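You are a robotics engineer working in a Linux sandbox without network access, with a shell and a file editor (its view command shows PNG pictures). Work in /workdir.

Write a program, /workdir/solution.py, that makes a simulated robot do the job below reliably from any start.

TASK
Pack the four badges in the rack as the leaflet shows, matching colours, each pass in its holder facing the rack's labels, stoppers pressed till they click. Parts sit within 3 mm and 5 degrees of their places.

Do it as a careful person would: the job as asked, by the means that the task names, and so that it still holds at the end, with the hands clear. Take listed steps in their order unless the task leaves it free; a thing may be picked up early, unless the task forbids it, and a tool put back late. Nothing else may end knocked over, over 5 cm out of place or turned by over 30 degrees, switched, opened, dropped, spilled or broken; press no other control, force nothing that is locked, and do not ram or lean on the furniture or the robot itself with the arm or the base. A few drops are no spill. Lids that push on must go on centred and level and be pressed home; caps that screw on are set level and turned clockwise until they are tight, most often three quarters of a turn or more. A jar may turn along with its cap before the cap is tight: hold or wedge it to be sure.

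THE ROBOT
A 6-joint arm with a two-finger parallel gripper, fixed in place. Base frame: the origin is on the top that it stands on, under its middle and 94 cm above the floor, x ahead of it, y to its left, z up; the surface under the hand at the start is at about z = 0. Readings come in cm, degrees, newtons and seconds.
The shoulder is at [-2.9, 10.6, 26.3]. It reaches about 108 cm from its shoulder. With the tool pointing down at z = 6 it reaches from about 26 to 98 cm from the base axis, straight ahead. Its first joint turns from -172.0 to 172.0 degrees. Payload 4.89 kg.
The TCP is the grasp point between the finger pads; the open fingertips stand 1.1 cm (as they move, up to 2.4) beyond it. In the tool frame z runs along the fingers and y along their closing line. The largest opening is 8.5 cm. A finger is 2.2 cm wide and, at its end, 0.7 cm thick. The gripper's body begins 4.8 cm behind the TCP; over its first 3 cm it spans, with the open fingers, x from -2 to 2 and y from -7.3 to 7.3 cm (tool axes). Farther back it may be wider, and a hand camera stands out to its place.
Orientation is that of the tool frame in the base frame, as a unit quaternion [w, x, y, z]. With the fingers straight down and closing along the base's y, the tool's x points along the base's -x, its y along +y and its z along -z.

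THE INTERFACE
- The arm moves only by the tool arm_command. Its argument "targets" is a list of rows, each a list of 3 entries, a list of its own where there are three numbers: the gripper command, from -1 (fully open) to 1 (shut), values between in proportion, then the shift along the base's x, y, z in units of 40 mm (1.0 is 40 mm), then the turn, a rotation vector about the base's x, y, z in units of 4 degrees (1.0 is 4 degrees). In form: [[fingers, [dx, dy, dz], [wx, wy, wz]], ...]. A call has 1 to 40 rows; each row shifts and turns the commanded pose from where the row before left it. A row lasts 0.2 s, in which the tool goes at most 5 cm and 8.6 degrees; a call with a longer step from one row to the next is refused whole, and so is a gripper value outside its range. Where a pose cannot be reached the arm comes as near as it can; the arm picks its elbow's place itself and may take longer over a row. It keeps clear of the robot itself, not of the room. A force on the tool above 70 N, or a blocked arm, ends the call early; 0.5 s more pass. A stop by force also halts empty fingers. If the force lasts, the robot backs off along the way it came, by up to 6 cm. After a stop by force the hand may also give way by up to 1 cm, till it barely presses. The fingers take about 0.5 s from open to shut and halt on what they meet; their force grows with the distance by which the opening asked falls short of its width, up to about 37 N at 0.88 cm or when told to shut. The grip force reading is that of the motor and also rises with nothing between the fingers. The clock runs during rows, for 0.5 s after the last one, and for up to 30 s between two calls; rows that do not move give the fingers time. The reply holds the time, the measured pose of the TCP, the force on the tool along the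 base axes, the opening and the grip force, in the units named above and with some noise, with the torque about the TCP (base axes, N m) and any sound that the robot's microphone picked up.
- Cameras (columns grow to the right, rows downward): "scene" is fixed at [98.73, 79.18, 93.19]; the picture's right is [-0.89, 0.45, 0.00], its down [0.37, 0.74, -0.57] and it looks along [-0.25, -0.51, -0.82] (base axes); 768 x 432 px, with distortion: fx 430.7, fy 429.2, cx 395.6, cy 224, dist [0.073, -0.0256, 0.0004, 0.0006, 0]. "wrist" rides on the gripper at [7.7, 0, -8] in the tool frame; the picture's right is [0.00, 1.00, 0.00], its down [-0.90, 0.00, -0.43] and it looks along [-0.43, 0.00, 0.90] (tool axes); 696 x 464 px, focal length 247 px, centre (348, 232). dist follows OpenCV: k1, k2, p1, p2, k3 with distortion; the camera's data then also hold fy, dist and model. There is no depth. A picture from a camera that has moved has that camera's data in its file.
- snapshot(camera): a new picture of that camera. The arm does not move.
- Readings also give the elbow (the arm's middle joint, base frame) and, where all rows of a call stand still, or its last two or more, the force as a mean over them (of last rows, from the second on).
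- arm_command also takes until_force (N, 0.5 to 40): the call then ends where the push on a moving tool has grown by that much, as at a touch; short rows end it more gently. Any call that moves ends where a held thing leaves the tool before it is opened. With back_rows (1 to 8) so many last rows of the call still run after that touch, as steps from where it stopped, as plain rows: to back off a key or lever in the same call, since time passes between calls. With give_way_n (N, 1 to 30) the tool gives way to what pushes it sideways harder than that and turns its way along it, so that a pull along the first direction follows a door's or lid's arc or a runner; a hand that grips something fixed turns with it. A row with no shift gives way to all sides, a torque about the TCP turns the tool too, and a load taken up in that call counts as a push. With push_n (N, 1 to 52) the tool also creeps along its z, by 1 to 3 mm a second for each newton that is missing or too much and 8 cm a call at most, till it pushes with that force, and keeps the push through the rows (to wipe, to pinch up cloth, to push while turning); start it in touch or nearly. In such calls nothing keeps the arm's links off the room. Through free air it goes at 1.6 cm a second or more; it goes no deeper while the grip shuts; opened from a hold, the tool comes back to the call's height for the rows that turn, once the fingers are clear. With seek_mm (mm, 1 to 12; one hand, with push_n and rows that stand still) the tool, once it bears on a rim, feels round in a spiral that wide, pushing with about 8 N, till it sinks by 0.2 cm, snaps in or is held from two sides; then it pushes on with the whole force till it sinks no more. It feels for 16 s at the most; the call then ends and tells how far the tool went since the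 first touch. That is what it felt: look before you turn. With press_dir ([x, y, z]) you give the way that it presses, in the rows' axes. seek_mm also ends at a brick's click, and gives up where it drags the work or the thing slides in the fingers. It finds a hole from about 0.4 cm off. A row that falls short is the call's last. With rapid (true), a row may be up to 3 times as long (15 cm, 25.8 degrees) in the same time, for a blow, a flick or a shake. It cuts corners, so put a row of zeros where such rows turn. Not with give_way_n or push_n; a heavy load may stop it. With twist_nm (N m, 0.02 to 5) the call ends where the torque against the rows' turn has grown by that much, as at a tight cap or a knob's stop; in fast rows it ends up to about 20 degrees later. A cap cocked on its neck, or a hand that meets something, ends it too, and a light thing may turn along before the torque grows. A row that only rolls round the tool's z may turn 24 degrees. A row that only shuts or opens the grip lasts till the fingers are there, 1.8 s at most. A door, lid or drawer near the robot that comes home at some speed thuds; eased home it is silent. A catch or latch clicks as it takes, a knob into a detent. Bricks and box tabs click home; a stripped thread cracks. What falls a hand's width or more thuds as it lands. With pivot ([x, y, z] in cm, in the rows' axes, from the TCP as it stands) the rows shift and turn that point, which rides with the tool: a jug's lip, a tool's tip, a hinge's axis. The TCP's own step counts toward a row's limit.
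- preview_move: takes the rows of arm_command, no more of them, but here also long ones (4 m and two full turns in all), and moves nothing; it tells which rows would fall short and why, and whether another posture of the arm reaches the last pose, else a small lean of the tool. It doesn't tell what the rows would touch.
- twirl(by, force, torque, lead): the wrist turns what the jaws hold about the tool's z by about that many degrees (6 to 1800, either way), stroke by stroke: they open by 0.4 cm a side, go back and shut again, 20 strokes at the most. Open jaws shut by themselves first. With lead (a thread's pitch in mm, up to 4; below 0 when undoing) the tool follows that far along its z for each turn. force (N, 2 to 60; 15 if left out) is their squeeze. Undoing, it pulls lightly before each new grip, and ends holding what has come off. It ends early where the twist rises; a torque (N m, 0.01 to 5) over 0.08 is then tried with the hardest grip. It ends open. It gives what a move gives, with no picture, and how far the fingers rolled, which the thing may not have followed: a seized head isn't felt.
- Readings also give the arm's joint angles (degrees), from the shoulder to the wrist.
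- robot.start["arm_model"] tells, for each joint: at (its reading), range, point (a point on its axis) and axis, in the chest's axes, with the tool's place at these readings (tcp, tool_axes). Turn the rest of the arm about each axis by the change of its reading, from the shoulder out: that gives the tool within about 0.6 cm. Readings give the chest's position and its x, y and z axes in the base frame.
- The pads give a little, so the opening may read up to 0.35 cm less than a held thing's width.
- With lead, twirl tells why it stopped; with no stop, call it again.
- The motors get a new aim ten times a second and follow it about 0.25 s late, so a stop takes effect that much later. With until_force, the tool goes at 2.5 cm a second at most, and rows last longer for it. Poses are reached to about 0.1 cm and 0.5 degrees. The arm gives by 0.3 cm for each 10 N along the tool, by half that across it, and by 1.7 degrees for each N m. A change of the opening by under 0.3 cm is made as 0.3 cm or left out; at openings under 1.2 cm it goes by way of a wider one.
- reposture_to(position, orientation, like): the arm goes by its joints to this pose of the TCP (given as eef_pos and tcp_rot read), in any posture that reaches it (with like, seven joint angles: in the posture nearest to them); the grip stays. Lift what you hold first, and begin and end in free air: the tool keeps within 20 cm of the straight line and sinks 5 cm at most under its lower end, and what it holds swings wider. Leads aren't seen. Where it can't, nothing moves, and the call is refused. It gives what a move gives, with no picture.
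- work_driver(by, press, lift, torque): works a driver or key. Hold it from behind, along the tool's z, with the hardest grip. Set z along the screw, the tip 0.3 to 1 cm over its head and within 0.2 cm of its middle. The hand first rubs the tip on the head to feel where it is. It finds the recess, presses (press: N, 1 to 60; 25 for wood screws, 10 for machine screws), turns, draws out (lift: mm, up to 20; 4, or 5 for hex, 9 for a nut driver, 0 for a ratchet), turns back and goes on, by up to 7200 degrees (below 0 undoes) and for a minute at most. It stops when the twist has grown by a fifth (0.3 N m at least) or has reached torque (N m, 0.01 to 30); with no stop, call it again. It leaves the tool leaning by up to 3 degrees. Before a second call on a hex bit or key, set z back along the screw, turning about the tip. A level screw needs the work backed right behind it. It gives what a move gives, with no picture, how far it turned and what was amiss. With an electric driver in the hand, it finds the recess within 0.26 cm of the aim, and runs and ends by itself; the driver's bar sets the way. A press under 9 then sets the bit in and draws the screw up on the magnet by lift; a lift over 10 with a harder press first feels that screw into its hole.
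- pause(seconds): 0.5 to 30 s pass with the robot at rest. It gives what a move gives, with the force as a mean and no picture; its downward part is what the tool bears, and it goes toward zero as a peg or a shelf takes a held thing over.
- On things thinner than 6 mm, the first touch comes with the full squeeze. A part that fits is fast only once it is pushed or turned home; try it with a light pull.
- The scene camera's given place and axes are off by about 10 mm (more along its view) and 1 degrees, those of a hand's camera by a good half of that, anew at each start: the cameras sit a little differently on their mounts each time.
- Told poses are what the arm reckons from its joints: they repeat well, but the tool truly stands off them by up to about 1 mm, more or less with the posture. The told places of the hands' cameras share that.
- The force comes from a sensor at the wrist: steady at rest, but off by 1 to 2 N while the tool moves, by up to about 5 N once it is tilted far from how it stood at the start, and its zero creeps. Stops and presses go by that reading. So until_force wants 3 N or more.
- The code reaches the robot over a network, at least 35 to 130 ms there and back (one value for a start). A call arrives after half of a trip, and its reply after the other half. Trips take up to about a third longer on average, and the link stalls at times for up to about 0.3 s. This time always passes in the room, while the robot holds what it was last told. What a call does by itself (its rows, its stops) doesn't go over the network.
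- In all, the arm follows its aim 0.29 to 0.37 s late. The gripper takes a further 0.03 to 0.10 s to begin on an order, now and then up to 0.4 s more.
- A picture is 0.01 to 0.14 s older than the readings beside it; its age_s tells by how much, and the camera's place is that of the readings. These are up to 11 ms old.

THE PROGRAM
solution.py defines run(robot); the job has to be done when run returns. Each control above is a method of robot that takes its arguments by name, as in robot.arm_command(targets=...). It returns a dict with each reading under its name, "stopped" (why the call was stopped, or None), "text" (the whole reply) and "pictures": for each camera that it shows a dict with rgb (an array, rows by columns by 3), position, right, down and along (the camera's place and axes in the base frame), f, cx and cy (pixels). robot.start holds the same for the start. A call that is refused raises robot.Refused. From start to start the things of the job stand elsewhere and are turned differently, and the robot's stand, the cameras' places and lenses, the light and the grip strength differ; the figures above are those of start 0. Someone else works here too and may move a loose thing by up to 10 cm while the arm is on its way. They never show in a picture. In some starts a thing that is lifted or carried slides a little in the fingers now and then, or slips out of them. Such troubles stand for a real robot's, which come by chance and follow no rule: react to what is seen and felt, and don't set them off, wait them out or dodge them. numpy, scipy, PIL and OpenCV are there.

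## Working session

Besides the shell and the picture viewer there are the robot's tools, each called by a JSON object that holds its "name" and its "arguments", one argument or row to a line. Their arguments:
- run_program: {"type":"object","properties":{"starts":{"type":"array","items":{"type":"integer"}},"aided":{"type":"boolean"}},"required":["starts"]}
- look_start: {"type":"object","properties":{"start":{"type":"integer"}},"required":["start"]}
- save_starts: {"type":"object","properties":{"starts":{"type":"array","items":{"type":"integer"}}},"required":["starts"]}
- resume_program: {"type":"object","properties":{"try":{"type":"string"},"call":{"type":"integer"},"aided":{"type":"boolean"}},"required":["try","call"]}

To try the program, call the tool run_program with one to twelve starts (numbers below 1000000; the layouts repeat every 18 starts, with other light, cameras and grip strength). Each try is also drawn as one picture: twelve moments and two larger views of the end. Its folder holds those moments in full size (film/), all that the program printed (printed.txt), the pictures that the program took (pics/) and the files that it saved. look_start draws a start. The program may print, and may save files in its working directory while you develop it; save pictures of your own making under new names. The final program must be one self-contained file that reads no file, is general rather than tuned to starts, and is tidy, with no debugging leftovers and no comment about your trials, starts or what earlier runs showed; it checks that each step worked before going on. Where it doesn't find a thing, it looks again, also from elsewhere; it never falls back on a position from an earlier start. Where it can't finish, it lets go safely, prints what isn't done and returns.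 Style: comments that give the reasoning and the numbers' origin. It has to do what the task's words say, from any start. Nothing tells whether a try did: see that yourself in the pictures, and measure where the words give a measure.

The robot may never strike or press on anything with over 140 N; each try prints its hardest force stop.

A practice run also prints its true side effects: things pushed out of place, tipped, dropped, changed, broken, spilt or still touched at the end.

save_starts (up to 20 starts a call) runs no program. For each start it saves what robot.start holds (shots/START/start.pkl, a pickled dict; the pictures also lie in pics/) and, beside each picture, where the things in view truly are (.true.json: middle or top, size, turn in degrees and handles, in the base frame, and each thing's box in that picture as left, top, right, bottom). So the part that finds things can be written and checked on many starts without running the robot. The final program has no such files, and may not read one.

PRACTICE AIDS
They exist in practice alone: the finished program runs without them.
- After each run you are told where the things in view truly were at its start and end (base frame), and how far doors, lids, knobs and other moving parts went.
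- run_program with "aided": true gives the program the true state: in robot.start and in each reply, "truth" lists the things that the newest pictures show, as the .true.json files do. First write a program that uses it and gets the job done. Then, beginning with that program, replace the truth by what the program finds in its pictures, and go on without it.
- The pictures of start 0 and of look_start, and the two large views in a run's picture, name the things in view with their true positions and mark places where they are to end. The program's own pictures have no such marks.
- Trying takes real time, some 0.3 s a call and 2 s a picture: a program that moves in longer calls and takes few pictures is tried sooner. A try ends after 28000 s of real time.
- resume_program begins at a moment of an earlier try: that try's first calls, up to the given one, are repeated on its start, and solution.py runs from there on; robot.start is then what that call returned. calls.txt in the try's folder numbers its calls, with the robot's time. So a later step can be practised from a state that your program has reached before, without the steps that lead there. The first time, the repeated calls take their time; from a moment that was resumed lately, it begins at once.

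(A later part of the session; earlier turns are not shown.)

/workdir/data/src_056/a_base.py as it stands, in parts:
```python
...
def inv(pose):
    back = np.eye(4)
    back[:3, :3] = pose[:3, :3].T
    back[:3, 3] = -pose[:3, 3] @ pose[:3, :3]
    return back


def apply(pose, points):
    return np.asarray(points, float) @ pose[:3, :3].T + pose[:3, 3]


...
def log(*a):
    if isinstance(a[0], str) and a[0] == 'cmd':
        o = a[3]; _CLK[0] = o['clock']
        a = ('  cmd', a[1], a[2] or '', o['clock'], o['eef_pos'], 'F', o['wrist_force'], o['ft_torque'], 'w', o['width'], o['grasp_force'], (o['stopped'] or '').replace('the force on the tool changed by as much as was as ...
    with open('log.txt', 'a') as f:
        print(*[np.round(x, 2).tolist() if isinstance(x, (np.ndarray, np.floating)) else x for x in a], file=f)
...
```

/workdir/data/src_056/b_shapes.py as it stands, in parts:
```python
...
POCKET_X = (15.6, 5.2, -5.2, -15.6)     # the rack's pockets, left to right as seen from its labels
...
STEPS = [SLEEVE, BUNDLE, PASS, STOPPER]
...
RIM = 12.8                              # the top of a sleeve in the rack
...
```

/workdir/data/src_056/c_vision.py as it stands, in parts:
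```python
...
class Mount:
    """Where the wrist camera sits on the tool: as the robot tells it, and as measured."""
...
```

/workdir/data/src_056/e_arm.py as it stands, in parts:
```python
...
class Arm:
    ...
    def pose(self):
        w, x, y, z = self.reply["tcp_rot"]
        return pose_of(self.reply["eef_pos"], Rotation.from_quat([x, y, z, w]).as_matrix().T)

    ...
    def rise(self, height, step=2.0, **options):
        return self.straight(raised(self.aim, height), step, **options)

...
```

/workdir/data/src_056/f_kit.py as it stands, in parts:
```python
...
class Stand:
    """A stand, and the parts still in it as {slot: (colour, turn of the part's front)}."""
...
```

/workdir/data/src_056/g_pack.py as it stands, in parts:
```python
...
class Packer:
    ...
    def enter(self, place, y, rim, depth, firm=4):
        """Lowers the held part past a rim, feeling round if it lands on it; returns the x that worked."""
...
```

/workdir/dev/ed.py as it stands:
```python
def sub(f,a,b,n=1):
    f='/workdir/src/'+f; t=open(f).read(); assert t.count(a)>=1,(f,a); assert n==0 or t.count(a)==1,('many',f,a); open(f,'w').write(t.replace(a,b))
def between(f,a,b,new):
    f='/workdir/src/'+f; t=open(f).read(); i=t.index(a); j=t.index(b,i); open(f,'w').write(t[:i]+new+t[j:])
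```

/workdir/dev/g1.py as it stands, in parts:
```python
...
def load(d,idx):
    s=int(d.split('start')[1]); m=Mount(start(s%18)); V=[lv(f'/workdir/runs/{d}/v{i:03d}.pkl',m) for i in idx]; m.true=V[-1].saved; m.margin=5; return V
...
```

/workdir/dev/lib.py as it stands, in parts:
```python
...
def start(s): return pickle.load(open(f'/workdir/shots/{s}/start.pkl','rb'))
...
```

```bash
cd /workdir; cat src/e_arm.py
```

```text
# --------------------------------------------------------------------------------- moving

def perch(tool, height):
    """The joints for this tool pose raised to a height, and drawn in if that is out of reach."""
    inward = np.r_[SHOULDER[:2] - tool[:2, 3], 0]
    for share in (0, 0.03, 0.06, 0.1, 0.15, 0.2, 0.3, -0.2, -0.5):
        joints = inverse(shift(*inward * share) @ raised(tool, max(height - tool[2, 3], 0)))
        if joints is not None:
            return joints
    return None


def climb(tool, height):
    """Joint angles straight up from a tool pose to a height, so close that a glide bows out by under 0.1 cm."""
    low = min(tool[2, 3], height)
    return [perch(tool, z) for z in np.linspace(height, low, 1 + int((height - low) / 7.9), endpoint=False)[::-1]]


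def glide(start, goal):
    """Joint angles from start to goal, so close together that each step fits in one row."""
    probes = [forward(q)[0] for q in np.linspace(start, goal, 7)]
    rows = 6 * max(max(np.divide(gap(a, b), (4.0, 7.5))) for a, b in zip(probes, probes[1:]))
    return list(np.linspace(start, goal, 2 + int(rows))[1:])


class Arm:
    """The robot's moves and pictures, and its newest readings."""

    def __init__(self, robot):
        self.robot, self.reply, self.mount = robot, robot.start, Mount(robot.start)
        self.fingers, self.aim = -1.0, self.pose    # as commanded; each row counts from the aim
        self.held = 0.0                 # the width of what it holds
        self.load = ()                  # points all through that, in the tool frame
        self.blocked = False            # whether one of its links has met something

    @property
    def pose(self):
        w, x, y, z = self.reply["tcp_rot"]
        return pose_of(self.reply["eef_pos"], Rotation.from_quat([x, y, z, w]).as_matrix().T)

    @property
    def joints(self):
        return np.delete(self.reply["joint angles"], 2)     # the third reading is a dummy

    @property
    def opening(self):
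        return self.reply["width"]

    def follow(self, poses, rest=1, **options):
        """One row to each pose and some at rest.  Returns whether nothing stopped the arm."""
        rows = []
        for pose in poses:
            # The robot rounds each row to 0.01 cm; unless the aim does too, the errors add up.
            move, spin = (part.round(2) for part in step_between(self.aim, pose))
            rows.append([self.fingers, (move / 4).tolist(), (spin / 4).tolist()])
            self.aim = shift(*self.aim[:3, 3] + move) @ turn(*spin) @ shift(*-self.aim[:3, 3]) @ self.aim
        rows += [[self.fingers, [0, 0, 0], [0, 0, 0]]] * rest
        for first in range(0, len(rows), 40):
            try:
                self.reply = self.robot.arm_command(targets=rows[first:first + 40], **options)
            except self.robot.Refused as refusal:
                self.aim = self.pose
                raise Trouble(f"a move was refused: {refusal}") from refusal
            log('cmd', len(rows), options, self.reply); in_hand(self)  #DBG
            if self.reply["stopped"] or "push_n" in options:    # then the robot has set the aim itself
                self.aim = self.pose
                self.blocked |= "blocked" in (self.reply["stopped"] or "")
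            if self.held and (self.opening < self.held / 2 or "left the tool" in (self.reply["stopped"] or "")):
                self.held, self.load = 0.0, ()
                raise Lost("a part slipped out of the fingers")
            if self.reply["stopped"]:
                return False
        log('      lag', *step_between(self.aim, self.pose))  #DBG
        # Leaning, the arm gives by up to 0.07 cm for each newton that it pushes with.
        if gap(self.aim, self.pose)[0] > 1.5 + 0.07 * np.linalg.norm(self.reply["wrist_force"]):
            self.aim = self.pose
            raise Trouble("the arm fell short of its aim")
        # A third of what is left over is a steady offset between the aim and the arm; the rest is scatter.
        self.aim = between(self.aim, self.pose, 0.33)
        return True

    def straight(self, target, step=2.0, **options):
        start = self.aim
        rows = 1 + int(max(np.divide(gap(start, target), (step, 3 * step))))
        if self.follow([between(start, target, (k + 1) / rows) for k in range(rows)], **options):
            return True
        if "on the row's line" in self.reply["stopped"]:    # a touch leaves the aim abreast of the tool
            way = step_between(start, target)[0]
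            self.aim = between(start, target, step_between(start, self.pose)[0] @ way / (way @ way))
        return False

    def rise(self, height, step=2.0, **options):
        return self.straight(raised(self.aim, height), step, **options)

    def route(self, target, room, bow=(0, 0, 0)):
        """Joint angles to the target: the direct way if it is clear, else over the top of things.

        Halfway, the first three joints stand off that way by bow, while the hand keeps its lean.
        """
        opening, load = np.ceil(self.opening * 2) / 2, self.load
        start, goal = self.joints, inverse(target)
        if goal is None:
            return None
        # The lagging arm cuts corners, so the way keeps 2 cm clear unless its ends have less, or else 0.8 cm less.
        wanted = min(2.0, *(room.clearance(q, opening, load) - 0.2 for q in (start, goal)))
        for spare, height in itertools.product((wanted, np.clip(wanted - 0.8, 0.4, wanted)), (0, 22, 30, 38, 46, 56)):
            up, down = (climb(tool, height) if height else [] for tool in (self.pose, target))
            stops = [start, *up, *down[::-1], goal]
            if any(bow) and all(q is not None for q in stops):
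                middle = np.mean(stops[len(up):len(up) + 2], 0) + (*bow, bow[1] + bow[2], 0, 0)
                stops.insert(len(up) + 1, middle if in_range(middle) else None)
            if all(q is not None for q in stops):
                way = [q for a, b in zip(stops, stops[1:]) for q in glide(a, b)]
                halves = [(a + b) / 2 for a, b in zip([start, *way], way)]
                if all(room.clearance(q, opening, load) > spare for q in way + halves):
                    return way
        return None

    def travel(self, target, room):
        ways = (self.route(target, room, bow) for bow in itertools.product((0, 15, -15), repeat=3))
        way = next(filter(None, ways), None)
        if way is None:
            raise Trouble("no clear way for the arm")
        if not self.follow([forward(q)[0] for q in way[:-1]] + [target], rest=2):
            raise Trouble(f"stopped on the way: {self.reply['stopped']}")

    def grip(self, opening):
        self.fingers, self.held, self.load = float(np.clip(1 - opening / 4.25, -1, 1)), 0.0, ()
        self.follow([], rest=2)

    def look(self):
        shot = self.robot.snapshot(camera="wrist")  #DBG
        return keep(View(shot["pictures"]["wrist"], self.opening, self.mount), shot)  #DBG
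        return View(self.robot.snapshot(camera="wrist")["pictures"]["wrist"], self.opening, self.mount)
```

```bash
cd /workdir; ls -t dev | head -70; cat build.py; grep -l "state" dev/x*.py dev/e*.py 2>/dev/null
```

```text
r17.py
r16.py
s22.py
s21.py
s20.py
log.txt
r18.py
r15.py
r14.py
r5.py
r13.py
r12.py
r11.py
r10.py
r9.py
r8.py
r7.py
r6.py
r4.py
r3.py
r2.py
r1.py
x9a.py
t6.py
e_tmp.py
sim.py
t5.py
t4.py
x5a.py
t3.py
t2.py
t1.py
sim2.py
x8.py
x9.py
end.py
e8.py
e7.py
x7a.py
x7.py
e6.py
s6.py
s5.py
e5.py
s4.py
e4.py
s3.py
ls.py
e3.py
e2.py
e1.py
s2.py
s1.py
x6.py
t7.py
p1.py
lf7.py
lf6.py
lf5.py
lf4.py
lf3.py
lf2.py
lf.py
bc2.py
g4.py
feat.pkl
bm2.py
bm.py
raw.pkl
bc.py
import glob,re,sys
def build(debug=True,extra=''):
    t=''.join(open(f).read() for f in sorted(glob.glob('/workdir/src/*.py')))
    if not debug:
        t=re.sub(r'(?ms)^[ \t]*#DBG\{\n.*?^[ \t]*#DBG\}\n','',t)
        t=''.join(l for l in t.splitlines(True) if '#DBG' not in l)
    return t+extra
if __name__=='__main__':
    extra=open(sys.argv[2]).read() if len(sys.argv)>2 else ''
    open('/workdir/solution.py','w').write(build(sys.argv[1]!='final',extra))
dev/x9.py
dev/x9a.py
dev/end.py
```

```bash
cd /workdir; cat dev/x9.py; echo ------; cat dev/x9a.py; echo -----; sed -n 1,140p src/f_kit.py
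```

```text
_Packer = Packer
def Packer(robot):
    told = Mount(pickle.load(open('/workdir/shots/0/start.pkl', 'rb')))
    Mount.__init__ = lambda self, s: self.__dict__.update(told.__dict__)
    P = _Packer(robot); o = pickle.load(open('/workdir/runs/' + STATE, 'rb')); s = o['state']; k = P.kit
    P.arm.mount.true, P.arm.mount.margin = o['mount'], 5
    k.rack, k.leaflet, k.stoppers, k.packed, k.labels, k.explored = s['rack'], s['leaflet'], s['stoppers'], s['packed'], s['labels'], True
    for K in STEPS[:3]:
        k.stands[K] = Stand(K, s['stands'][K.name][0]); k.stands[K].parts = s['stands'][K.name][1]
    for n, c, p in s['strays']:
        t = Stray({K.name: K for K in STEPS}[n], c); t.pose = p; t.fresh = True; t.spot = p[:3, 3]; k.strays.append(t)
    P.arm.fingers = 1.0
    return P
------
STATE='052_start128/v165.pkl'

_Packer = Packer
def Packer(robot):
    told = Mount(pickle.load(open('/workdir/shots/0/start.pkl', 'rb')))
    Mount.__init__ = lambda self, s: self.__dict__.update(told.__dict__)
    P = _Packer(robot); o = pickle.load(open('/workdir/runs/' + STATE, 'rb')); s = o['state']; k = P.kit
    P.arm.mount.true, P.arm.mount.margin = o['mount'], 5
    k.rack, k.leaflet, k.stoppers, k.packed, k.labels, k.explored = s['rack'], s['leaflet'], s['stoppers'], s['packed'], s['labels'], True
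    for K in STEPS[:3]:
        k.stands[K] = Stand(K, s['stands'][K.name][0]); k.stands[K].parts = s['stands'][K.name][1]
    for n, c, p in s['strays']:
        t = Stray({K.name: K for K in STEPS}[n], c); t.pose = p; t.fresh = True; t.spot = p[:3, 3]; k.strays.append(t)
    P.arm.fingers = 1.0
    return P
-----

# ------------------------------------------------------------------------- finding the kit

# log(red / green), log(blue / green) and log lightness against the table, as the wrist camera shows them.
COLOURS = {"orange": (0.55, -0.8, -0.95), "black": (0.12, -0.15, -1.35),
           "blue": (-0.25, 0.35, -0.95), "green": (-0.25, -0.4, -1.0)}
# For each coloured kind: the patch that shows its colour, lines that cross a mark on one face only,
# and the spread along them that parts the marked face from the plain one (below 0: the back is marked).
# A pass's front goes from white to its band (over 0.2 against under 0.07); a holder's back has a clip
# (over 0.11 against under 0.06).
MARKS = {PASS: (patch(2.0, 0.1, 7.0, 7.9), patch(1.8, 0.1, 4.7, 7.7).swapaxes(0, 1), 0.14),
         BUNDLE: (patch(2.8, 0.6, 3.2, 4.8), patch(1.4, 0.2, 6.6, 8.6), -0.08)}


def hue(tints):
    """One colour from several views of a patch, in the terms of COLOURS."""
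    red, green, blue = np.average([colour for _, colour in tints], 0, [weight for weight, _ in tints])
    return np.array([red - green, blue - green, (red + green + blue) / 3])


def name_colours(hues, names):
    """Gives each hue another of the names; None unless one way of doing so is clearly the best."""
    ways = sorted((np.sum(np.subtract(hues, [COLOURS[name] for name in way]) ** 2), way)
                  for way in itertools.permutations(names))
    # Swapping even the two closest of the four colours adds over 0.5.
    return ways[0][1] if len(ways) == 1 or ways[1][0] - ways[0][0] > 0.3 else None


def part_tints(views, kind, pose, hiders):
    """The tints of a part's coloured patch, on both of its faces."""
    return [t for side in (0, 180) for t in tint(views, pose @ turn(z=side), MARKS[kind][0], (0, 1, 0), hiders)]


def facing(views, kind, pose, hiders):
    """Above 0 if a part's front is where the pose has it, below if its back is; a close look counts about 1."""
    _, lines, limit = MARKS[kind]
    return sum(weight * front * np.sign(limit) * np.clip(2 * np.log(spread / abs(limit)), -1, 1) for front in (1, -1)
               for weight, spread in pattern(views, pose @ turn(z=90 - 90 * front), lines, hiders))


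def likeness(views, kind, colour, pose, hiders):
    """How much the colours at a pose look like those of the part, 0 to 1."""
    if kind in MARKS:
        tints = part_tints(views, kind, pose, hiders)
        # Turned up to the lamp, a colour looks up to twice as strong.
        errors = [min(np.sum((hue([t]) - np.multiply(COLOURS[colour], (k, k, 1))) ** 2) for k in (1, 1.5, 2))
                  for t in tints]
        return np.exp(-np.array(errors)).sum() / max(len(tints), 2)
    if kind is STOPPER:                 # white, whichever side is up
        tints = tint(views, pose, filled([block(0, 0, 3.5, 0.2, 1, 1)], 0.4), pose[2, :3], hiders)
        return 1 if tints and np.abs(hue(tints)[:2]).max() < 0.2 else 0.3
    # A sleeve's floor is bluer than its open mouth, by 0.1 or more.
    ends = [[t for side in (UP, -UP) for t in tint(views, pose, filled([block(0, 0, 3, 0.4, z, z)], 0.4), side, hiders)]
            for z in (0.1, 11.5)]
    return 0.8 if not all(ends) or (hue(ends[0]) - hue(ends[1])) @ (-1, 1, 0) < 0 else 1


class Stray:
    """A part that has fallen; its pose is None as long as it has not been found."""

    def __init__(self, kind, colour):
        self.kind, self.colour, self.pose = kind, colour, None
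        self.spot = None                # where it was lost or last seen
        self.fresh = False              # whether it has just been seen, so that its pose can be trusted
        self.searches = 0               # how often it was sought again, with nothing else left to do


class Stand:
    """A stand, and the parts still in it as {slot: (colour, turn of the part's front)}."""

    def __init__(self, kind, pose):
        self.kind, self.pose = kind, pose
        self.parts = {slot: (None, 0) for slot in kind.slots}
        self.studied = False
        self.home = None                # where it stood before it was pulled nearer

    def part(self, slot):
        return self.pose @ shift(*slot, 1.0) @ turn(z=self.parts[slot][1])


class Kit:
    """What is known of the things on the table, and the looks that find it out."""

    def __init__(self, arm):
        self.arm, self.rack, self.leaflet = arm, None, None
        self.stands, self.stoppers, self.strays = {}, [], []
        self.explored = False
        self.labels = []                # each pocket's colour
        self.packed = [0] * 4           # how many of the four steps are done at each pocket

    def things(self, *without, sight=False):
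        """All known things but the named ones, as (pose, blocks) that bar the arm or else the sight."""
        # The arm keeps off the rack and the stands as wholes, unless a fallen part may lie between their walls.
        things, fine = {}, sight or self.strays
        if self.rack is not None:
            things["rack"] = self.rack, RACK.blocks if fine else [RACK.blocks[0], block(0, 0, 20.5, 1.75, 0, 4)]
            things.update({k: (self.rack, [self.badge(k)]) for k in range(4) if self.packed[k]})
        if self.leaflet is not None:
            things["board"] = self.leaflet @ LEAFLET_LEAN, [block(0, -0.25, 21.8, 0.25, 0, 29.9)]
            things["prop"] = self.leaflet, [block(0, -10, 15, 10, 0, 1), block(0, -13, 11, 6, 0, 9)]
        for kind, stand in self.stands.items():
            things[kind] = stand.pose, kind.stand.blocks if fine else [block(0, 0, *kind.base, 0, kind.top)]
            half_x, half_y, height = kind.size
            leaning = [block(0, 0, half_x, half_y + 0.4, 0, height)]
            for slot in stand.parts:
                things[kind, slot] = stand.part(slot), kind.opaque if sight else leaning
        for k, pose in enumerate(self.stoppers):
            things[STOPPER, k] = pose, [STOPPER.body]
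        for stray in self.strays:
            if stray.pose is not None:
                things[stray] = stray.pose, stray.kind.opaque if sight else [stray.kind.body]
        return [thing for name, thing in things.items() if name not in without]

    def room(self, *without):
        return Room(self.things(*without))

    def hiders(self, *without):
        return self.things(*without, sight=True)

    def stand_hiders(self, stand):
        """What would hide a stand at a pose: the other things, and the parts that move with it."""
        kind = stand.kind
        others = self.hiders(kind, *((kind, slot) for slot in stand.parts))
        return lambda pose: others + [(pose @ shift(*slot, 1.0), kind.opaque) for slot in stand.parts]

    def rack_hiders(self, held):
        others = self.hiders("rack", *range(4)) + held
        return lambda pose: others + [(pose, [self.badge(k) for k in range(4) if self.packed[k]])]

    def badge(self, k):
        return block(POCKET_X[k], 0, *SLEEVE.size[:2], 0, RIM + 1.2 * (self.packed[k] > 3))

    def on_table(self, points):
        """Whether the points lie among the things, or up to 6 cm beyond them: the table's edges are not known."""
        corners = [apply(pose, corners_of(*b)) for pose, blocks in self.things("board") for b in blocks]
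        hull = cv2.convexHull(np.vstack(corners + [np.zeros((1, 3))])[:, :2].astype(np.float32))
        return all(cv2.pointPolygonTest(hull, p[:2].tolist(), True) > -6 for p in points)

    def free_places(self, near, half_x, half_y, *without):
        """Places on the table, the nearest first, with a patch of this size and 2 cm more clear round them."""
```

```bash
cd /workdir; cat > dev/prep.py <<'E'
import sys,re
for d in sys.argv[1:]:
    L=open(f'/workdir/runs/{d}/log.txt').read().split('== take stopper')[0].split('== fetch stopper')[0].split('== drag')[0].splitlines()
    n=sum(l.startswith('  cmd') or l.startswith('look ') for l in L)
    v=[l for l in L if l.startswith('look ')][-1]; c=[l for l in L if l.startswith('  cmd')][-1]
    print(d,n,v,c[:60],open(f'/workdir/runs/{d}/calls.txt').read().splitlines()[n-2:n+1])
E
python dev/prep.py 057_start207 057_start182 057_start185 057_start187 057_start194 056_start173 056_start176 056_start189 056_start167
cat > dev/x10.py <<'E'
_Packer = Packer
def rel(P, k):
    out = {}
    for t in P.arm.reply.get('truth') or []:
        kind = [n for n in ('stand', 'rack', 'stopper', 'sleeve', 'bundle', 'pass', '') if n in t['name']][0]
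        c = apply(inv(R0[0]), t['centre']) - (POCKET_X[k], 0, 0)
        if abs(c[:2]).max() < 1.5 and c[2] < 20: out[kind[:2]] = c[:2].round(2).tolist() + ([t['tilt']] if t['tilt'] else [])
    return out
R0 = [None]; KK = [None]
def Packer(robot):
    told = Mount(pickle.load(open('/workdir/shots/%d/start.pkl' % 0, 'rb')))
    Mount.__init__ = lambda self, s: self.__dict__.update(told.__dict__)
    P = _Packer(robot); o = pickle.load(open('/workdir/runs/' + STATE, 'rb')); s = o['state']; k = P.kit
    P.arm.mount.true, P.arm.mount.margin = o['mount'], 5
    k.rack, k.leaflet, k.stoppers, k.packed, k.labels, k.explored = s['rack'], s['leaflet'], s['stoppers'], s['packed'], s['labels'], True
    for K in STEPS[:3]:
        k.stands[K] = Stand(K, s['stands'][K.name][0]); k.stands[K].parts = s['stands'][K.name][1]
    R0[0] = k.rack
    P.arm.fingers = 1.0
    follow = P.arm.follow
    def f(poses, rest=1, **o):
        r = follow(poses, rest, **o)
        if KK[0] is not None:
            tp = apply(inv(R0[0]), P.arm.pose[:3, 3]) - (POCKET_X[KK[0]], 0, 0)
            if abs(tp[:2]).max() < 2 and tp[2] < 21: print(KK[0], tp.round(2).tolist(), (np.array(P.arm.reply['wrist_force']) @ R0[0][:3, :3]).round(1).tolist(), P.arm.opening, P.arm.reply.get('heard', ''), *[f'{a}{b}' for a, b in sorted(rel(P, KK[0]).items())])
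        return r
    P.arm.follow = f
    ins = P.insert
    def i(kind, k, turned):
        KK[0] = k
        return ins(kind, k, turned)
    P.insert = i
    return P
E
cat > dev/x10a.py <<'E'
def insert_stopper(self, place):
    self.enter(place, 0, RIM, 0.35, firm=10)
    for _ in range(6):
        self.arm.rise(-0.22, 0.12, until_force=28)
        if self.arm.reply.get("heard"): return True
    return False
_Packer.insert_stopper = insert_stopper
E
(echo "STATE='057_start207/v099.pkl'"; cat dev/x10.py dev/x10a.py) > dev/e_tmp.py; python build.py dbg dev/e_tmp.py
```

```text
057_start207 397 look 99 placed pass [70.36, -35.88, 20.27]   cmd 4  910.7 [70.38, -35.88, 20.25] F [-0.4, -0.7, -0.3] [ ['396 910.7 s arm_command', '397 910.8 s snapshot', '398 912.1 s arm_command']
057_start182 329 look 69 placed pass [70.67, 42.6, 20.25]   cmd 4  749.9 [70.69, 42.61, 20.26] F [0.6, 1.4, 0.1] [-0.1 ['328 749.9 s arm_command', '329 750.0 s snapshot', '330 751.5 s arm_command']
057_start185 338 look 72 placed pass [77.45, -35.75, 20.26]   cmd 4  767.0 [77.43, -35.76, 20.27] F [0.1, -1.3, -0.1] [0 ['337 767.0 s arm_command', '338 767.1 s snapshot', '339 768.8 s arm_command']
057_start187 335 look 72 placed pass [70.79, 49.63, 20.29]   cmd 4  759.8 [70.8, 49.59, 20.25] F [-0.4, -0.6, -0.5] [0. ['334 759.8 s arm_command', '335 759.9 s snapshot', '336 761.3 s arm_command']
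057_start194 336 look 78 placed pass [78.21, 28.04, 20.24]   cmd 4  775.5 [78.21, 28.06, 20.25] F [-0.7, 0.6, -0.6] [-0 ['335 775.5 s arm_command', '336 775.6 s snapshot', '337 776.9 s arm_command']
056_start173 309 look 67 placed pass [63.34, -57.06, 20.27]   cmd 4  678.0 [63.38, -57.02, 20.27] F [-0.1, -0.4, -0.4] [ ['308 678.0 s arm_command', '309 678.1 s snapshot', '310 679.4 s arm_command']
056_start176 305 look 65 placed pass [78.17, 27.9, 20.26]   cmd 4  663.3 [78.21, 27.89, 20.24] F [-0.1, 0.7, -1.4] [-0 ['304 663.3 s arm_command', '305 663.4 s snapshot', '306 664.9 s arm_command']
056_start189 479 look 124 placed pass [70.29, -35.85, 20.33]   cmd 4  1306.5 [70.31, -35.85, 20.35] F [-0.1, -1.1, -1.2]  ['478 1306.5 s arm_command', '479 1306.6 s snapshot', '480 1308.2 s arm_command']
056_start167 336 look 72 placed pass [77.45, -35.73, 20.26]   cmd 4  764.3 [77.46, -35.73, 20.22] F [0.2, 0.2, -0.3] [-0 ['335 764.3 s arm_command', '336 764.4 s snapshot', '337 767.0 s arm_command']
```

{"name": "resume_program", "arguments": {
  "try": "057_start207",
  "call": 397,
  "aided": true
}}

```text
start 207: the program ran to its end; ended at 1097 s after 99 calls; force stops 0; side effects: none; picture: runs/061_start207/film.png
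truly, at the start (base frame, cm): clear badge sleeve middle [58.1, -57.8, 6.8], turned 64.0 degrees; orange lanyard bundle middle [100.7, -2.1, 6.2], turned 63.0 degrees; visitor pass middle [87.0, -4.7, 5.3], turned 35.0 degrees; clear badge sleeve middle [62.8, -48.3, 6.8], turned 64.0 degrees; black lanyard bundle middle [108.2, -5.9, 6.2], turned 63.0 degrees; staff pass middle [83.5, 0.3, 5.3], turned 35.0 degrees; clear badge sleeve middle [51.3, -54.4, 6.8], turned 64.0 degrees; blue lanyard bundle middle [105.0, 6.5, 6.2], turned 63.0 degrees; contractor pass middle [80.7, -9.0, 5.3], turned 35.0 degrees; clear badge sleeve middle [56.0, -44.9, 6.8], turned 64.0 degrees; green lanyard bundle middle [112.5, 2.7, 6.2], turned 63.0 degrees; press pass middle [77.4, -4.3, 5.3], turned 35.0 degrees; sleeve stopper middle [75.6, 2.6, 0.9], turned -151.0 degrees; sleeve stopper middle [55.4, -22.2, 0.9], turned -83.0 degrees; sleeve stopper middle [47.0, -30.6, 0.9], turned -162.0 degrees; sleeve stopper middle [60.1, -10.1, 0.9], turned -22.0 degrees
truly, at the end (base frame, cm): clear badge sleeve middle [70.3, -35.9, 7.0], turned 45.0 degrees; orange lanyard bundle middle [70.4, -35.8, 6.7], turned 45.0 degrees; clear badge sleeve middle [77.8, -28.5, 7.0], turned 45.0 degrees; black lanyard bundle middle [77.7, -28.4, 6.7], turned 45.0 degrees; clear badge sleeve middle [85.1, -21.2, 7.0], turned 45.0 degrees; blue lanyard bundle middle [85.1, -21.2, 6.7], turned 45.0 degrees; contractor pass middle [85.0, -21.2, 6.2], turned 45.0 degrees; clear badge sleeve middle [92.4, -13.8, 7.0], turned 45.0 degrees; green lanyard bundle middle [92.4, -13.8, 6.7], turned 45.0 degrees; press pass middle [92.4, -13.9, 6.2], turned 45.0 degrees; sleeve stopper middle [70.3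, -35.9, 13.1], turned -135.0 degrees; sleeve stopper middle [77.8, -28.5, 13.1], turned -135.0 degrees; sleeve stopper middle [85.1, -21.2, 13.1], turned -135.0 degrees; sleeve stopper middle [92.4, -13.8, 13.1], turned 45.0 degrees; badge packing rack middle [81.4, -24.8, 2.0], turned 45.0 degrees; pass stand middle [82.2, -4.5, 1.6], turned 35.0 degrees
.01, 0.15]
2 [0.02, -0.05, 17.84] [0.7, 0.3, -0.1] 4.0  bu[-0.01, 0.15] pa[0.06, 0.08] sl[-0.01, 0.15] st[-0.01, 0.15]
1 [0.0, 0.0, 17.82] [0.6, -0.2, 0.6] 2.08  bu[-0.01, 0.02] pa[-0.08, -0.05] sl[0.06, 0.09] st[-0.01, 0.02]
1 [-0.01, 0.0, 15.42] [0.7, 0.3, 0.5] 2.08  bu[-0.01, 0.02] pa[-0.08, -0.05] sl[-0.01, 0.02] st[-0.01, 0.02]
1 [-0.02, 0.03, 15.36] [0.9, 0.2, 2.5] 2.08  bu[-0.01, 0.02] pa[-0.15, 0.02] sl[-0.01, 0.02] st[-0.08, 0.09]
1 [-0.03, 0.03, 15.35] [0.8, -0.4, 6.4] 2.08  bu[-0.01, 0.02] pa[-0.15, 0.02] sl[-0.08, 0.09] st[-0.08, 0.09]
1 [-0.01, 0.02, 15.34] [-0.4, -0.4, 10.0] 2.08  bu[-0.01, 0.02] pa[-0.15, 0.02] sl[-0.08, 0.09] st[-0.08, 0.09]
1 [-0.05, 0.03, 15.33] [1.3, -0.6, 13.2] 2.08  bu[-0.01, 0.02] pa[-0.15, 0.02] sl[-0.08, 0.09] st[-0.08, 0.09]
1 [-0.03, 0.03, 15.32] [0.4, -0.6, 17.1] 2.08  bu[-0.01, 0.02] pa[-0.15, 0.02] sl[-0.08, 0.09] st[-0.08, 0.09]
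1 [-0.01, 0.08, 15.21] [1.3, -0.9, 19.3] 2.08 snap bu[-0.01, 0.02] pa[-0.15, 0.02] sl[-0.08, 0.09] st[-0.08, 0.09]
1 [0.01, 0.07, 15.13] [0.7, -0.3, 0.2] 3.96  bu[-0.08, -0.05] pa[-0.15, 0.02] sl[-0.08, 0.09] st[-0.01, 0.02]
1 [-0.03, -0.02, 18.08] [0.4, 0.4, -0.2] 3.96  bu[-0.08, -0.05] pa[-0.15, 0.02] sl[-0.08, 0.09] st[-0.01, 0.02]
1 [-0.03, -0.02, 18.08] [0.6, 0.1, -0.4] 3.96  bu[-0.08, -0.05] pa[-0.15, 0.02] sl[-0.08, 0.09] st[-0.01, 0.02]
0 [-0.03, -0.09, 17.74] [0.7, 0.1, 0.6] 2.08  bu[-0.09, -0.04] pa[-0.02, 0.03] sl[0.05, -0.04] st[-0.02, -0.11]
0 [0.08, -0.14, 15.42] [0.4, 0.6, -0.2] 2.08  bu[-0.02, -0.11, 1] pa[-0.02, -0.11, 1] sl[-0.02, -0.11, 1] st[0.05, -0.19]
0 [0.07, -0.13, 15.31] [0.6, 0.7, 2.3] 2.08  bu[-0.02, -0.11] pa[-0.02, -0.11] sl[-0.02, -0.11] st[0.12, -0.12]
0 [0.07, -0.1, 15.29] [0.8, -0.1, 6.7] 2.08  bu[-0.02, -0.11] pa[-0.02, -0.11] sl[0.05, -0.04] st[0.05, -0.04]
0 [0.04, -0.09, 15.28] [1.3, -0.1, 11.0] 2.08  bu[-0.09, -0.04] pa[-0.02, -0.11] sl[0.05, -0.04] st[0.05, -0.04]
0 [0.02, -0.08, 15.26] [1.5, -0.5, 14.5] 2.08  bu[-0.09, -0.04] pa[-0.09, -0.04] sl[0.05, -0.04] st[0.05, -0.04]
0 [0.02, -0.06, 15.24] [0.1, -0.2, 17.8] 2.08  bu[-0.09, -0.04] pa[-0.09, -0.04] sl[0.05, -0.04] st[-0.02, 0.03]
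0 [0.02, 0.02, 15.15] [-0.0, -1.6, 21.6] 2.08 snap bu[-0.09, -0.04] pa[-0.02, 0.03] sl[-0.02, 0.03] st[-0.02, 0.03]
0 [0.01, -0.0, 15.17] [0.1, -0.0, 0.1] 3.96  bu[-0.09, -0.04] pa[-0.09, -0.04] sl[0.05, -0.04] st[0.05, -0.04]
0 [0.07, -0.16, 18.05] [0.6, 0.2, -0.8] 3.96  bu[-0.09, -0.04] pa[-0.09, -0.04] sl[0.05, -0.04] st[0.05, -0.04]
All four badges are packed.
```

```bash
cd /workdir; head -24 runs/061_start207/printed.txt; awk '/== take stopper/{f=1} f' runs/057_start207/log.txt | tail -32 | cut -c1-200
```

```text
3 [0.01, 0.07, 17.96] [0.6, -0.3, 0.5] 2.08  bu[-0.0, 0.14] pa[-0.0, 0.14, 1] sl[-0.07, 0.22] st[0.07, 0.07, 1]
3 [0.01, 0.06, 16.25] [0.2, -0.2, 1.3] 2.08  bu[-0.0, 0.14] pa[0.07, 0.21, 1] sl[-0.0, 0.14] st[0.07, 0.07, 1]
3 [-0.0, 0.09, 17.44] [0.7, -0.0, -0.3] 2.08  bu[-0.0, 0.14] pa[0.07, 0.21] sl[-0.0, 0.14] st[0.07, 0.07, 1]
3 [-0.02, 0.99, 17.94] [0.5, -0.5, 0.2] 2.08  bu[-0.0, 0.14] pa[0.07, 0.21] sl[-0.0, 0.14] st[0.0, 0.99, 1]
3 [0.01, 1.0, 16.47] [0.8, -0.4, 1.5] 2.08  bu[0.07, 0.21] pa[0.07, 0.21] sl[-0.0, 0.14] st[0.08, 1.06]
3 [-0.0, 1.03, 17.46] [0.6, 0.3, -0.7] 2.08  bu[-0.0, 0.14] pa[0.07, 0.21, 1] sl[-0.0, 0.14] st[0.08, 1.06, 1]
3 [-0.03, 0.05, 18.45] [0.6, 0.2, -0.4] 2.08  bu[-0.0, 0.14] pa[0.07, 0.21, 1] sl[-0.0, 0.14] st[0.07, 0.07, 1]
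3 [-0.06, 0.06, 16.08] [0.7, 0.1, 0.5] 2.08  bu[-0.0, 0.14] pa[0.14, 0.14, 1] sl[-0.0, 0.14] st[0.07, 0.07, 1]
3 [-0.04, 0.07, 15.98] [0.7, 0.3, 2.8] 2.08  bu[-0.0, 0.14] pa[0.14, 0.14, 1] sl[-0.0, 0.14] st[0.07, 0.07]
3 [-0.05, 0.09, 15.96] [0.7, -0.0, 5.7] 2.08  bu[-0.0, 0.14] pa[0.14, 0.14, 1] sl[-0.0, 0.14] st[0.07, 0.07]
3 [-0.06, 0.13, 15.95] [1.1, -0.1, 9.7] 2.08  bu[-0.0, 0.14] pa[0.14, 0.14, 1] sl[-0.0, 0.14] st[-0.0, 0.14]
3 [-0.02, 0.12, 15.93] [-0.0, -0.3, 12.5] 2.08  bu[0.07, 0.21] pa[0.14, 0.14, 1] sl[-0.0, 0.14] st[0.14, 0.14]
3 [-0.07, 0.12, 15.91] [1.6, -0.3, 15.8] 2.08  bu[-0.0, 0.14] pa[0.14, 0.14, 1] sl[-0.0, 0.14] st[-0.0, 0.14]
3 [-0.06, 0.16, 15.89] [0.7, -0.4, 18.7] 2.08  bu[0.07, 0.21] pa[0.07, 0.21] sl[-0.0, 0.14] st[0.07, 0.21, 1]
3 [-0.04, 0.14, 15.98] [0.6, -0.3, 0.3] 3.96  bu[0.07, 0.21] pa[0.07, 0.21, 1] sl[-0.0, 0.14] st[-0.0, 0.14]
3 [0.03, 0.0, 18.71] [0.4, -0.0, -0.4] 3.96  bu[0.07, 0.21] pa[0.07, 0.21, 1] sl[-0.0, 0.14] st[-0.0, 0.14]
3 [0.03, 0.0, 18.7] [0.6, -0.1, -0.3] 0.0  bu[0.07, 0.21] pa[0.07, 0.21, 1] sl[-0.0, 0.14] st[-0.0, 0.14]
3 [-0.06, 0.12, 16.25] [1.6, -0.9, 20.6] 0.0 snap bu[0.0, 0.29, 1] pa[0.14, 0.28, 1] sl[0.0, 0.29, 1] st[0.0, 0.29, 1]
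3 [0.02, 0.05, 18.47] [0.4, -0.1, -0.4] 0.0  bu[-0.0, 0.14] pa[0.07, 0.21, 1] sl[-0.0, 0.14] st[-0.0, 0.14]
3 [0.01, 0.04, 18.46] [0.5, -0.1, -0.5] 4.0  bu[-0.0, 0.14] pa[0.07, 0.21, 1] sl[-0.0, 0.14] st[-0.0, 0.14]
2 [0.06, 0.04, 17.83] [0.9, -0.2, 0.5] 2.08  bu[0.06, 0.08] pa[0.06, 0.08] sl[-0.08, 0.08] st[0.06, 0.08, 1]
2 [-0.01, -0.01, 15.51] [1.0, 0.3, 1.2] 2.08  bu[0.06, 0.08] pa[0.13, 0.01, 1] sl[-0.01, 0.01] st[-0.01, 0.01, 1]
2 [0.0, 0.0, 15.41] [0.9, 0.1, 3.1] 2.08  bu[0.06, 0.08] pa[0.06, 0.08, 1] sl[-0.01, 0.01] st[-0.01, 0.01]
2 [0.0, 0.02, 15.4] [1.1, -0.4, 7.2] 2.08  bu[0.06, 0.08] pa[0.06, 0.08, 1] sl[-0.01, 0.01] st[-0.01, 0.01]
  cmd 13 {'until_force': 5} 1038.2 [75.39, 2.47, 3.14] F [-0.4, 0.0, 0.3] [0.01, -0.08, 0.03] w 3.96 0.1  
      lag [0.0, 0.01, -0.02] [-0.03, 0.11, 0.16]
  cmd 2  1039.5 [75.39, 2.47, 3.15] F [-0.2, -0.2, 1.0] [0.04, -0.07, 0.02] w 2.12 40.9  
      lag [0.0, 0.01, -0.01] [-0.02, 0.07, 0.11]
look 113 gripped stopper [75.4, 2.45, 3.17]
TRUE gripped sleeve stopper off [0.25, 0.01, 0.05] yaw 0.0 tilt 0 [0.0, 1.7]
  cmd 6  1041.5 [75.38, 2.48, 9.12] F [-0.3, -0.5, -0.5] [0.07, -0.05, 0.01] w 2.12 41.4  
      lag [-0.01, 0.02, -0.03] [-0.01, 0.05, 0.07]
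  cmd 14  1045.0 [70.32, -35.86, 28.0] F [-0.2, -0.2, -0.1] [0.05, -0.05, 0.01] w 2.12 40.6  
      lag [-0.04, 0.01, 0.05] [0.18, -0.03, -0.27]
look 114 over pocket [70.34, -35.9, 27.99]
TRUE carried sleeve stopper off [0.24, -0.02, -0.0] yaw 0.1 tilt 0 [24.8, 26.5]
check [-0.02, -0.04, -0.03] 69 0.88
  cmd 22 {'until_force': 6} 1052.2 [70.35, -35.84, 17.89] F [-0.1, -0.4, 0.2] [0.06, -0.04, 0.02] w 2.08 41.1  
      lag [0.02, -0.01, -0.06] [0.18, -0.03, -0.24]
   foot (0, 0, 14.8) [0.01, -0.02, 14.74]
  cmd 17 {'until_force': 4} 1056.3 [70.36, -35.83, 15.58] F [-0.3, -0.6, 0.2] [0.08, -0.04, 0.02] w 2.08 40.4  
      lag [0.03, 0.0, -0.02] [0.18, -0.03, -0.24]
   foot (0, 0, 12.450000000000001) [0.03, -0.02, 12.43]
  cmd 27 {'until_force': 28} 1060.1 [70.31, -35.98, 15.34] F [-1.5, -1.6, 3.8] [0.08, -0.09, 0.03] w 2.08 40.9 stopped in row 16: touch snap
  cmd 2  1061.8 [70.3, -35.98, 15.34] F [-0.7, -0.8, -0.1] [0.12, -0.12, 0.03] w 3.96 0.1  
      lag [-0.04, -0.15, 0.0] [-0.09, -0.11, -0.16]
  cmd 3  1063.1 [70.37, -35.82, 19.21] F [-0.3, -0.5, -0.4] [0.08, -0.07, 0.01] w 3.96 0.0  
      lag [0.04, 0.06, -0.08] [-0.06, -0.07, -0.11]
look 115 placed stopper [70.38, -35.87, 19.19]
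TRUE placed True sleeve stopper off [0.07, -0.03, 0.05] yaw -0.2 tilt 0 [12.2, 13.9]
  cmd 5  1064.9 [70.35, -35.8, 29.94] F [-0.8, -0.6, -0.5] [0.11, -0.13, 0.01] w 3.96 0.0  
      lag [-0.02, 0.02, -0.06] [-0.0, 0.0, -0.0]
  cmd 14  1068.5 [80.77, -23.31, 33.92] F [-0.6, -1.1, -0.1] [0.15, -0.12, 0.01] w 3.96 0.1  
      lag [-0.03, 0.06, -0.02] [0.08, 0.21, 0.14]
look 116 end [80.77, -23.33, 33.93]
cpu 149.99330733
```

```bash
cd /workdir; cat > dev/r19.py <<'E'
import glob,re,sys,numpy as np
for kind in ('stopper','pass','bundle','sleeve'):
    R=[]
    for r in sys.argv[1:]:
        for f in sorted(glob.glob(f'/workdir/runs/{r}*/log.txt')):
            look=None
            for l in open(f):
                if l.startswith('look '): look=int(l.split()[1])
                m=re.match(r'TRUE (to take|gripped|carried) (.*) off (\[.*?\])',l)
                if m and m[2].endswith(kind): R.append((m[1],f.split('/')[-2],look,eval(m[3])))
    for w in ('to take','gripped','carried'):
        A=np.array([r[3] for r in R if r[0]==w]); A=A[np.abs(A).max(1)<1]
        print(kind,w,len(A),'mean',A.mean(0).round(3),'sd',A.std(0).round(3),'x>0.15',(abs(A[:,0])>.15).sum())
    if kind in('stopper','pass'):
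        for r in R:
            if r[0]=='gripped' and abs(r[3][0])>.14: print('   ',r)
E
python dev/r19.py 053 054 055 056 057
```

```text
stopper to take 165 mean [-0.012  0.007  0.049] sd [0.056 0.052 0.008] x>0.15 3
stopper gripped 151 mean [-0.011  0.012  0.05 ] sd [0.06  0.086 0.   ] x>0.15 2
stopper carried 152 mean [-0.015 -0.005 -0.011] sd [0.066 0.04  0.052] x>0.15 3
    ('gripped', '055_start151', 88, [0.18, 0.62, 0.05])
    ('gripped', '055_start158', 92, [-0.75, -2.5, 0.05])
    ('gripped', '056_start173', 73, [-0.15, -0.01, 0.05])
    ('gripped', '056_start174', 122, [-0.15, 0.01, 0.05])
    ('gripped', '056_start176', 79, [-0.81, -1.83, 0.05])
    ('gripped', '056_start183', 86, [0.55, -1.42, 0.05])
    ('gripped', '057_start187', 89, [0.15, -0.06, 0.05])
    ('gripped', '057_start194', 98, [-0.45, -1.19, 0.05])
    ('gripped', '057_start201', 91, [0.61, -1.46, 0.05])
    ('gripped', '057_start207', 113, [0.25, 0.01, 0.05])
pass to take 170 mean [ 0.009 -0.032  0.02 ] sd [0.051 0.139 0.   ] x>0.15 0
pass gripped 170 mean [0.001 0.007 0.02 ] sd [0.054 0.041 0.015] x>0.15 3
pass carried 149 mean [ 0.007  0.007 -0.019] sd [0.057 0.038 0.1  ] x>0.15 1
    ('gripped', '054_start128', 1, [-0.17, 0.03, 0.15])
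    ('gripped', '057_start194', 68, [0.16, -0.05, 0.02])
    ('gripped', '057_start194', 76, [0.17, -0.06, 0.02])
bundle to take 174 mean [-0.013  0.014  0.   ] sd [0.064 0.055 0.   ] x>0.15 3
bundle gripped 179 mean [-0.008  0.148 -0.003] sd [0.062 0.049 0.028] x>0.15 4
bundle carried 188 mean [-0.008  0.173 -0.019] sd [0.065 0.039 0.123] x>0.15 3
sleeve to take 173 mean [-0.001  0.002  0.   ] sd [0.049 0.051 0.   ] x>0.15 1
sleeve gripped 177 mean [-0.003  0.009 -0.002] sd [0.049 0.047 0.012] x>0.15 1
sleeve carried 182 mean [ 0.003  0.003 -0.027] sd [0.061 0.039 0.141] x>0.15 3
```

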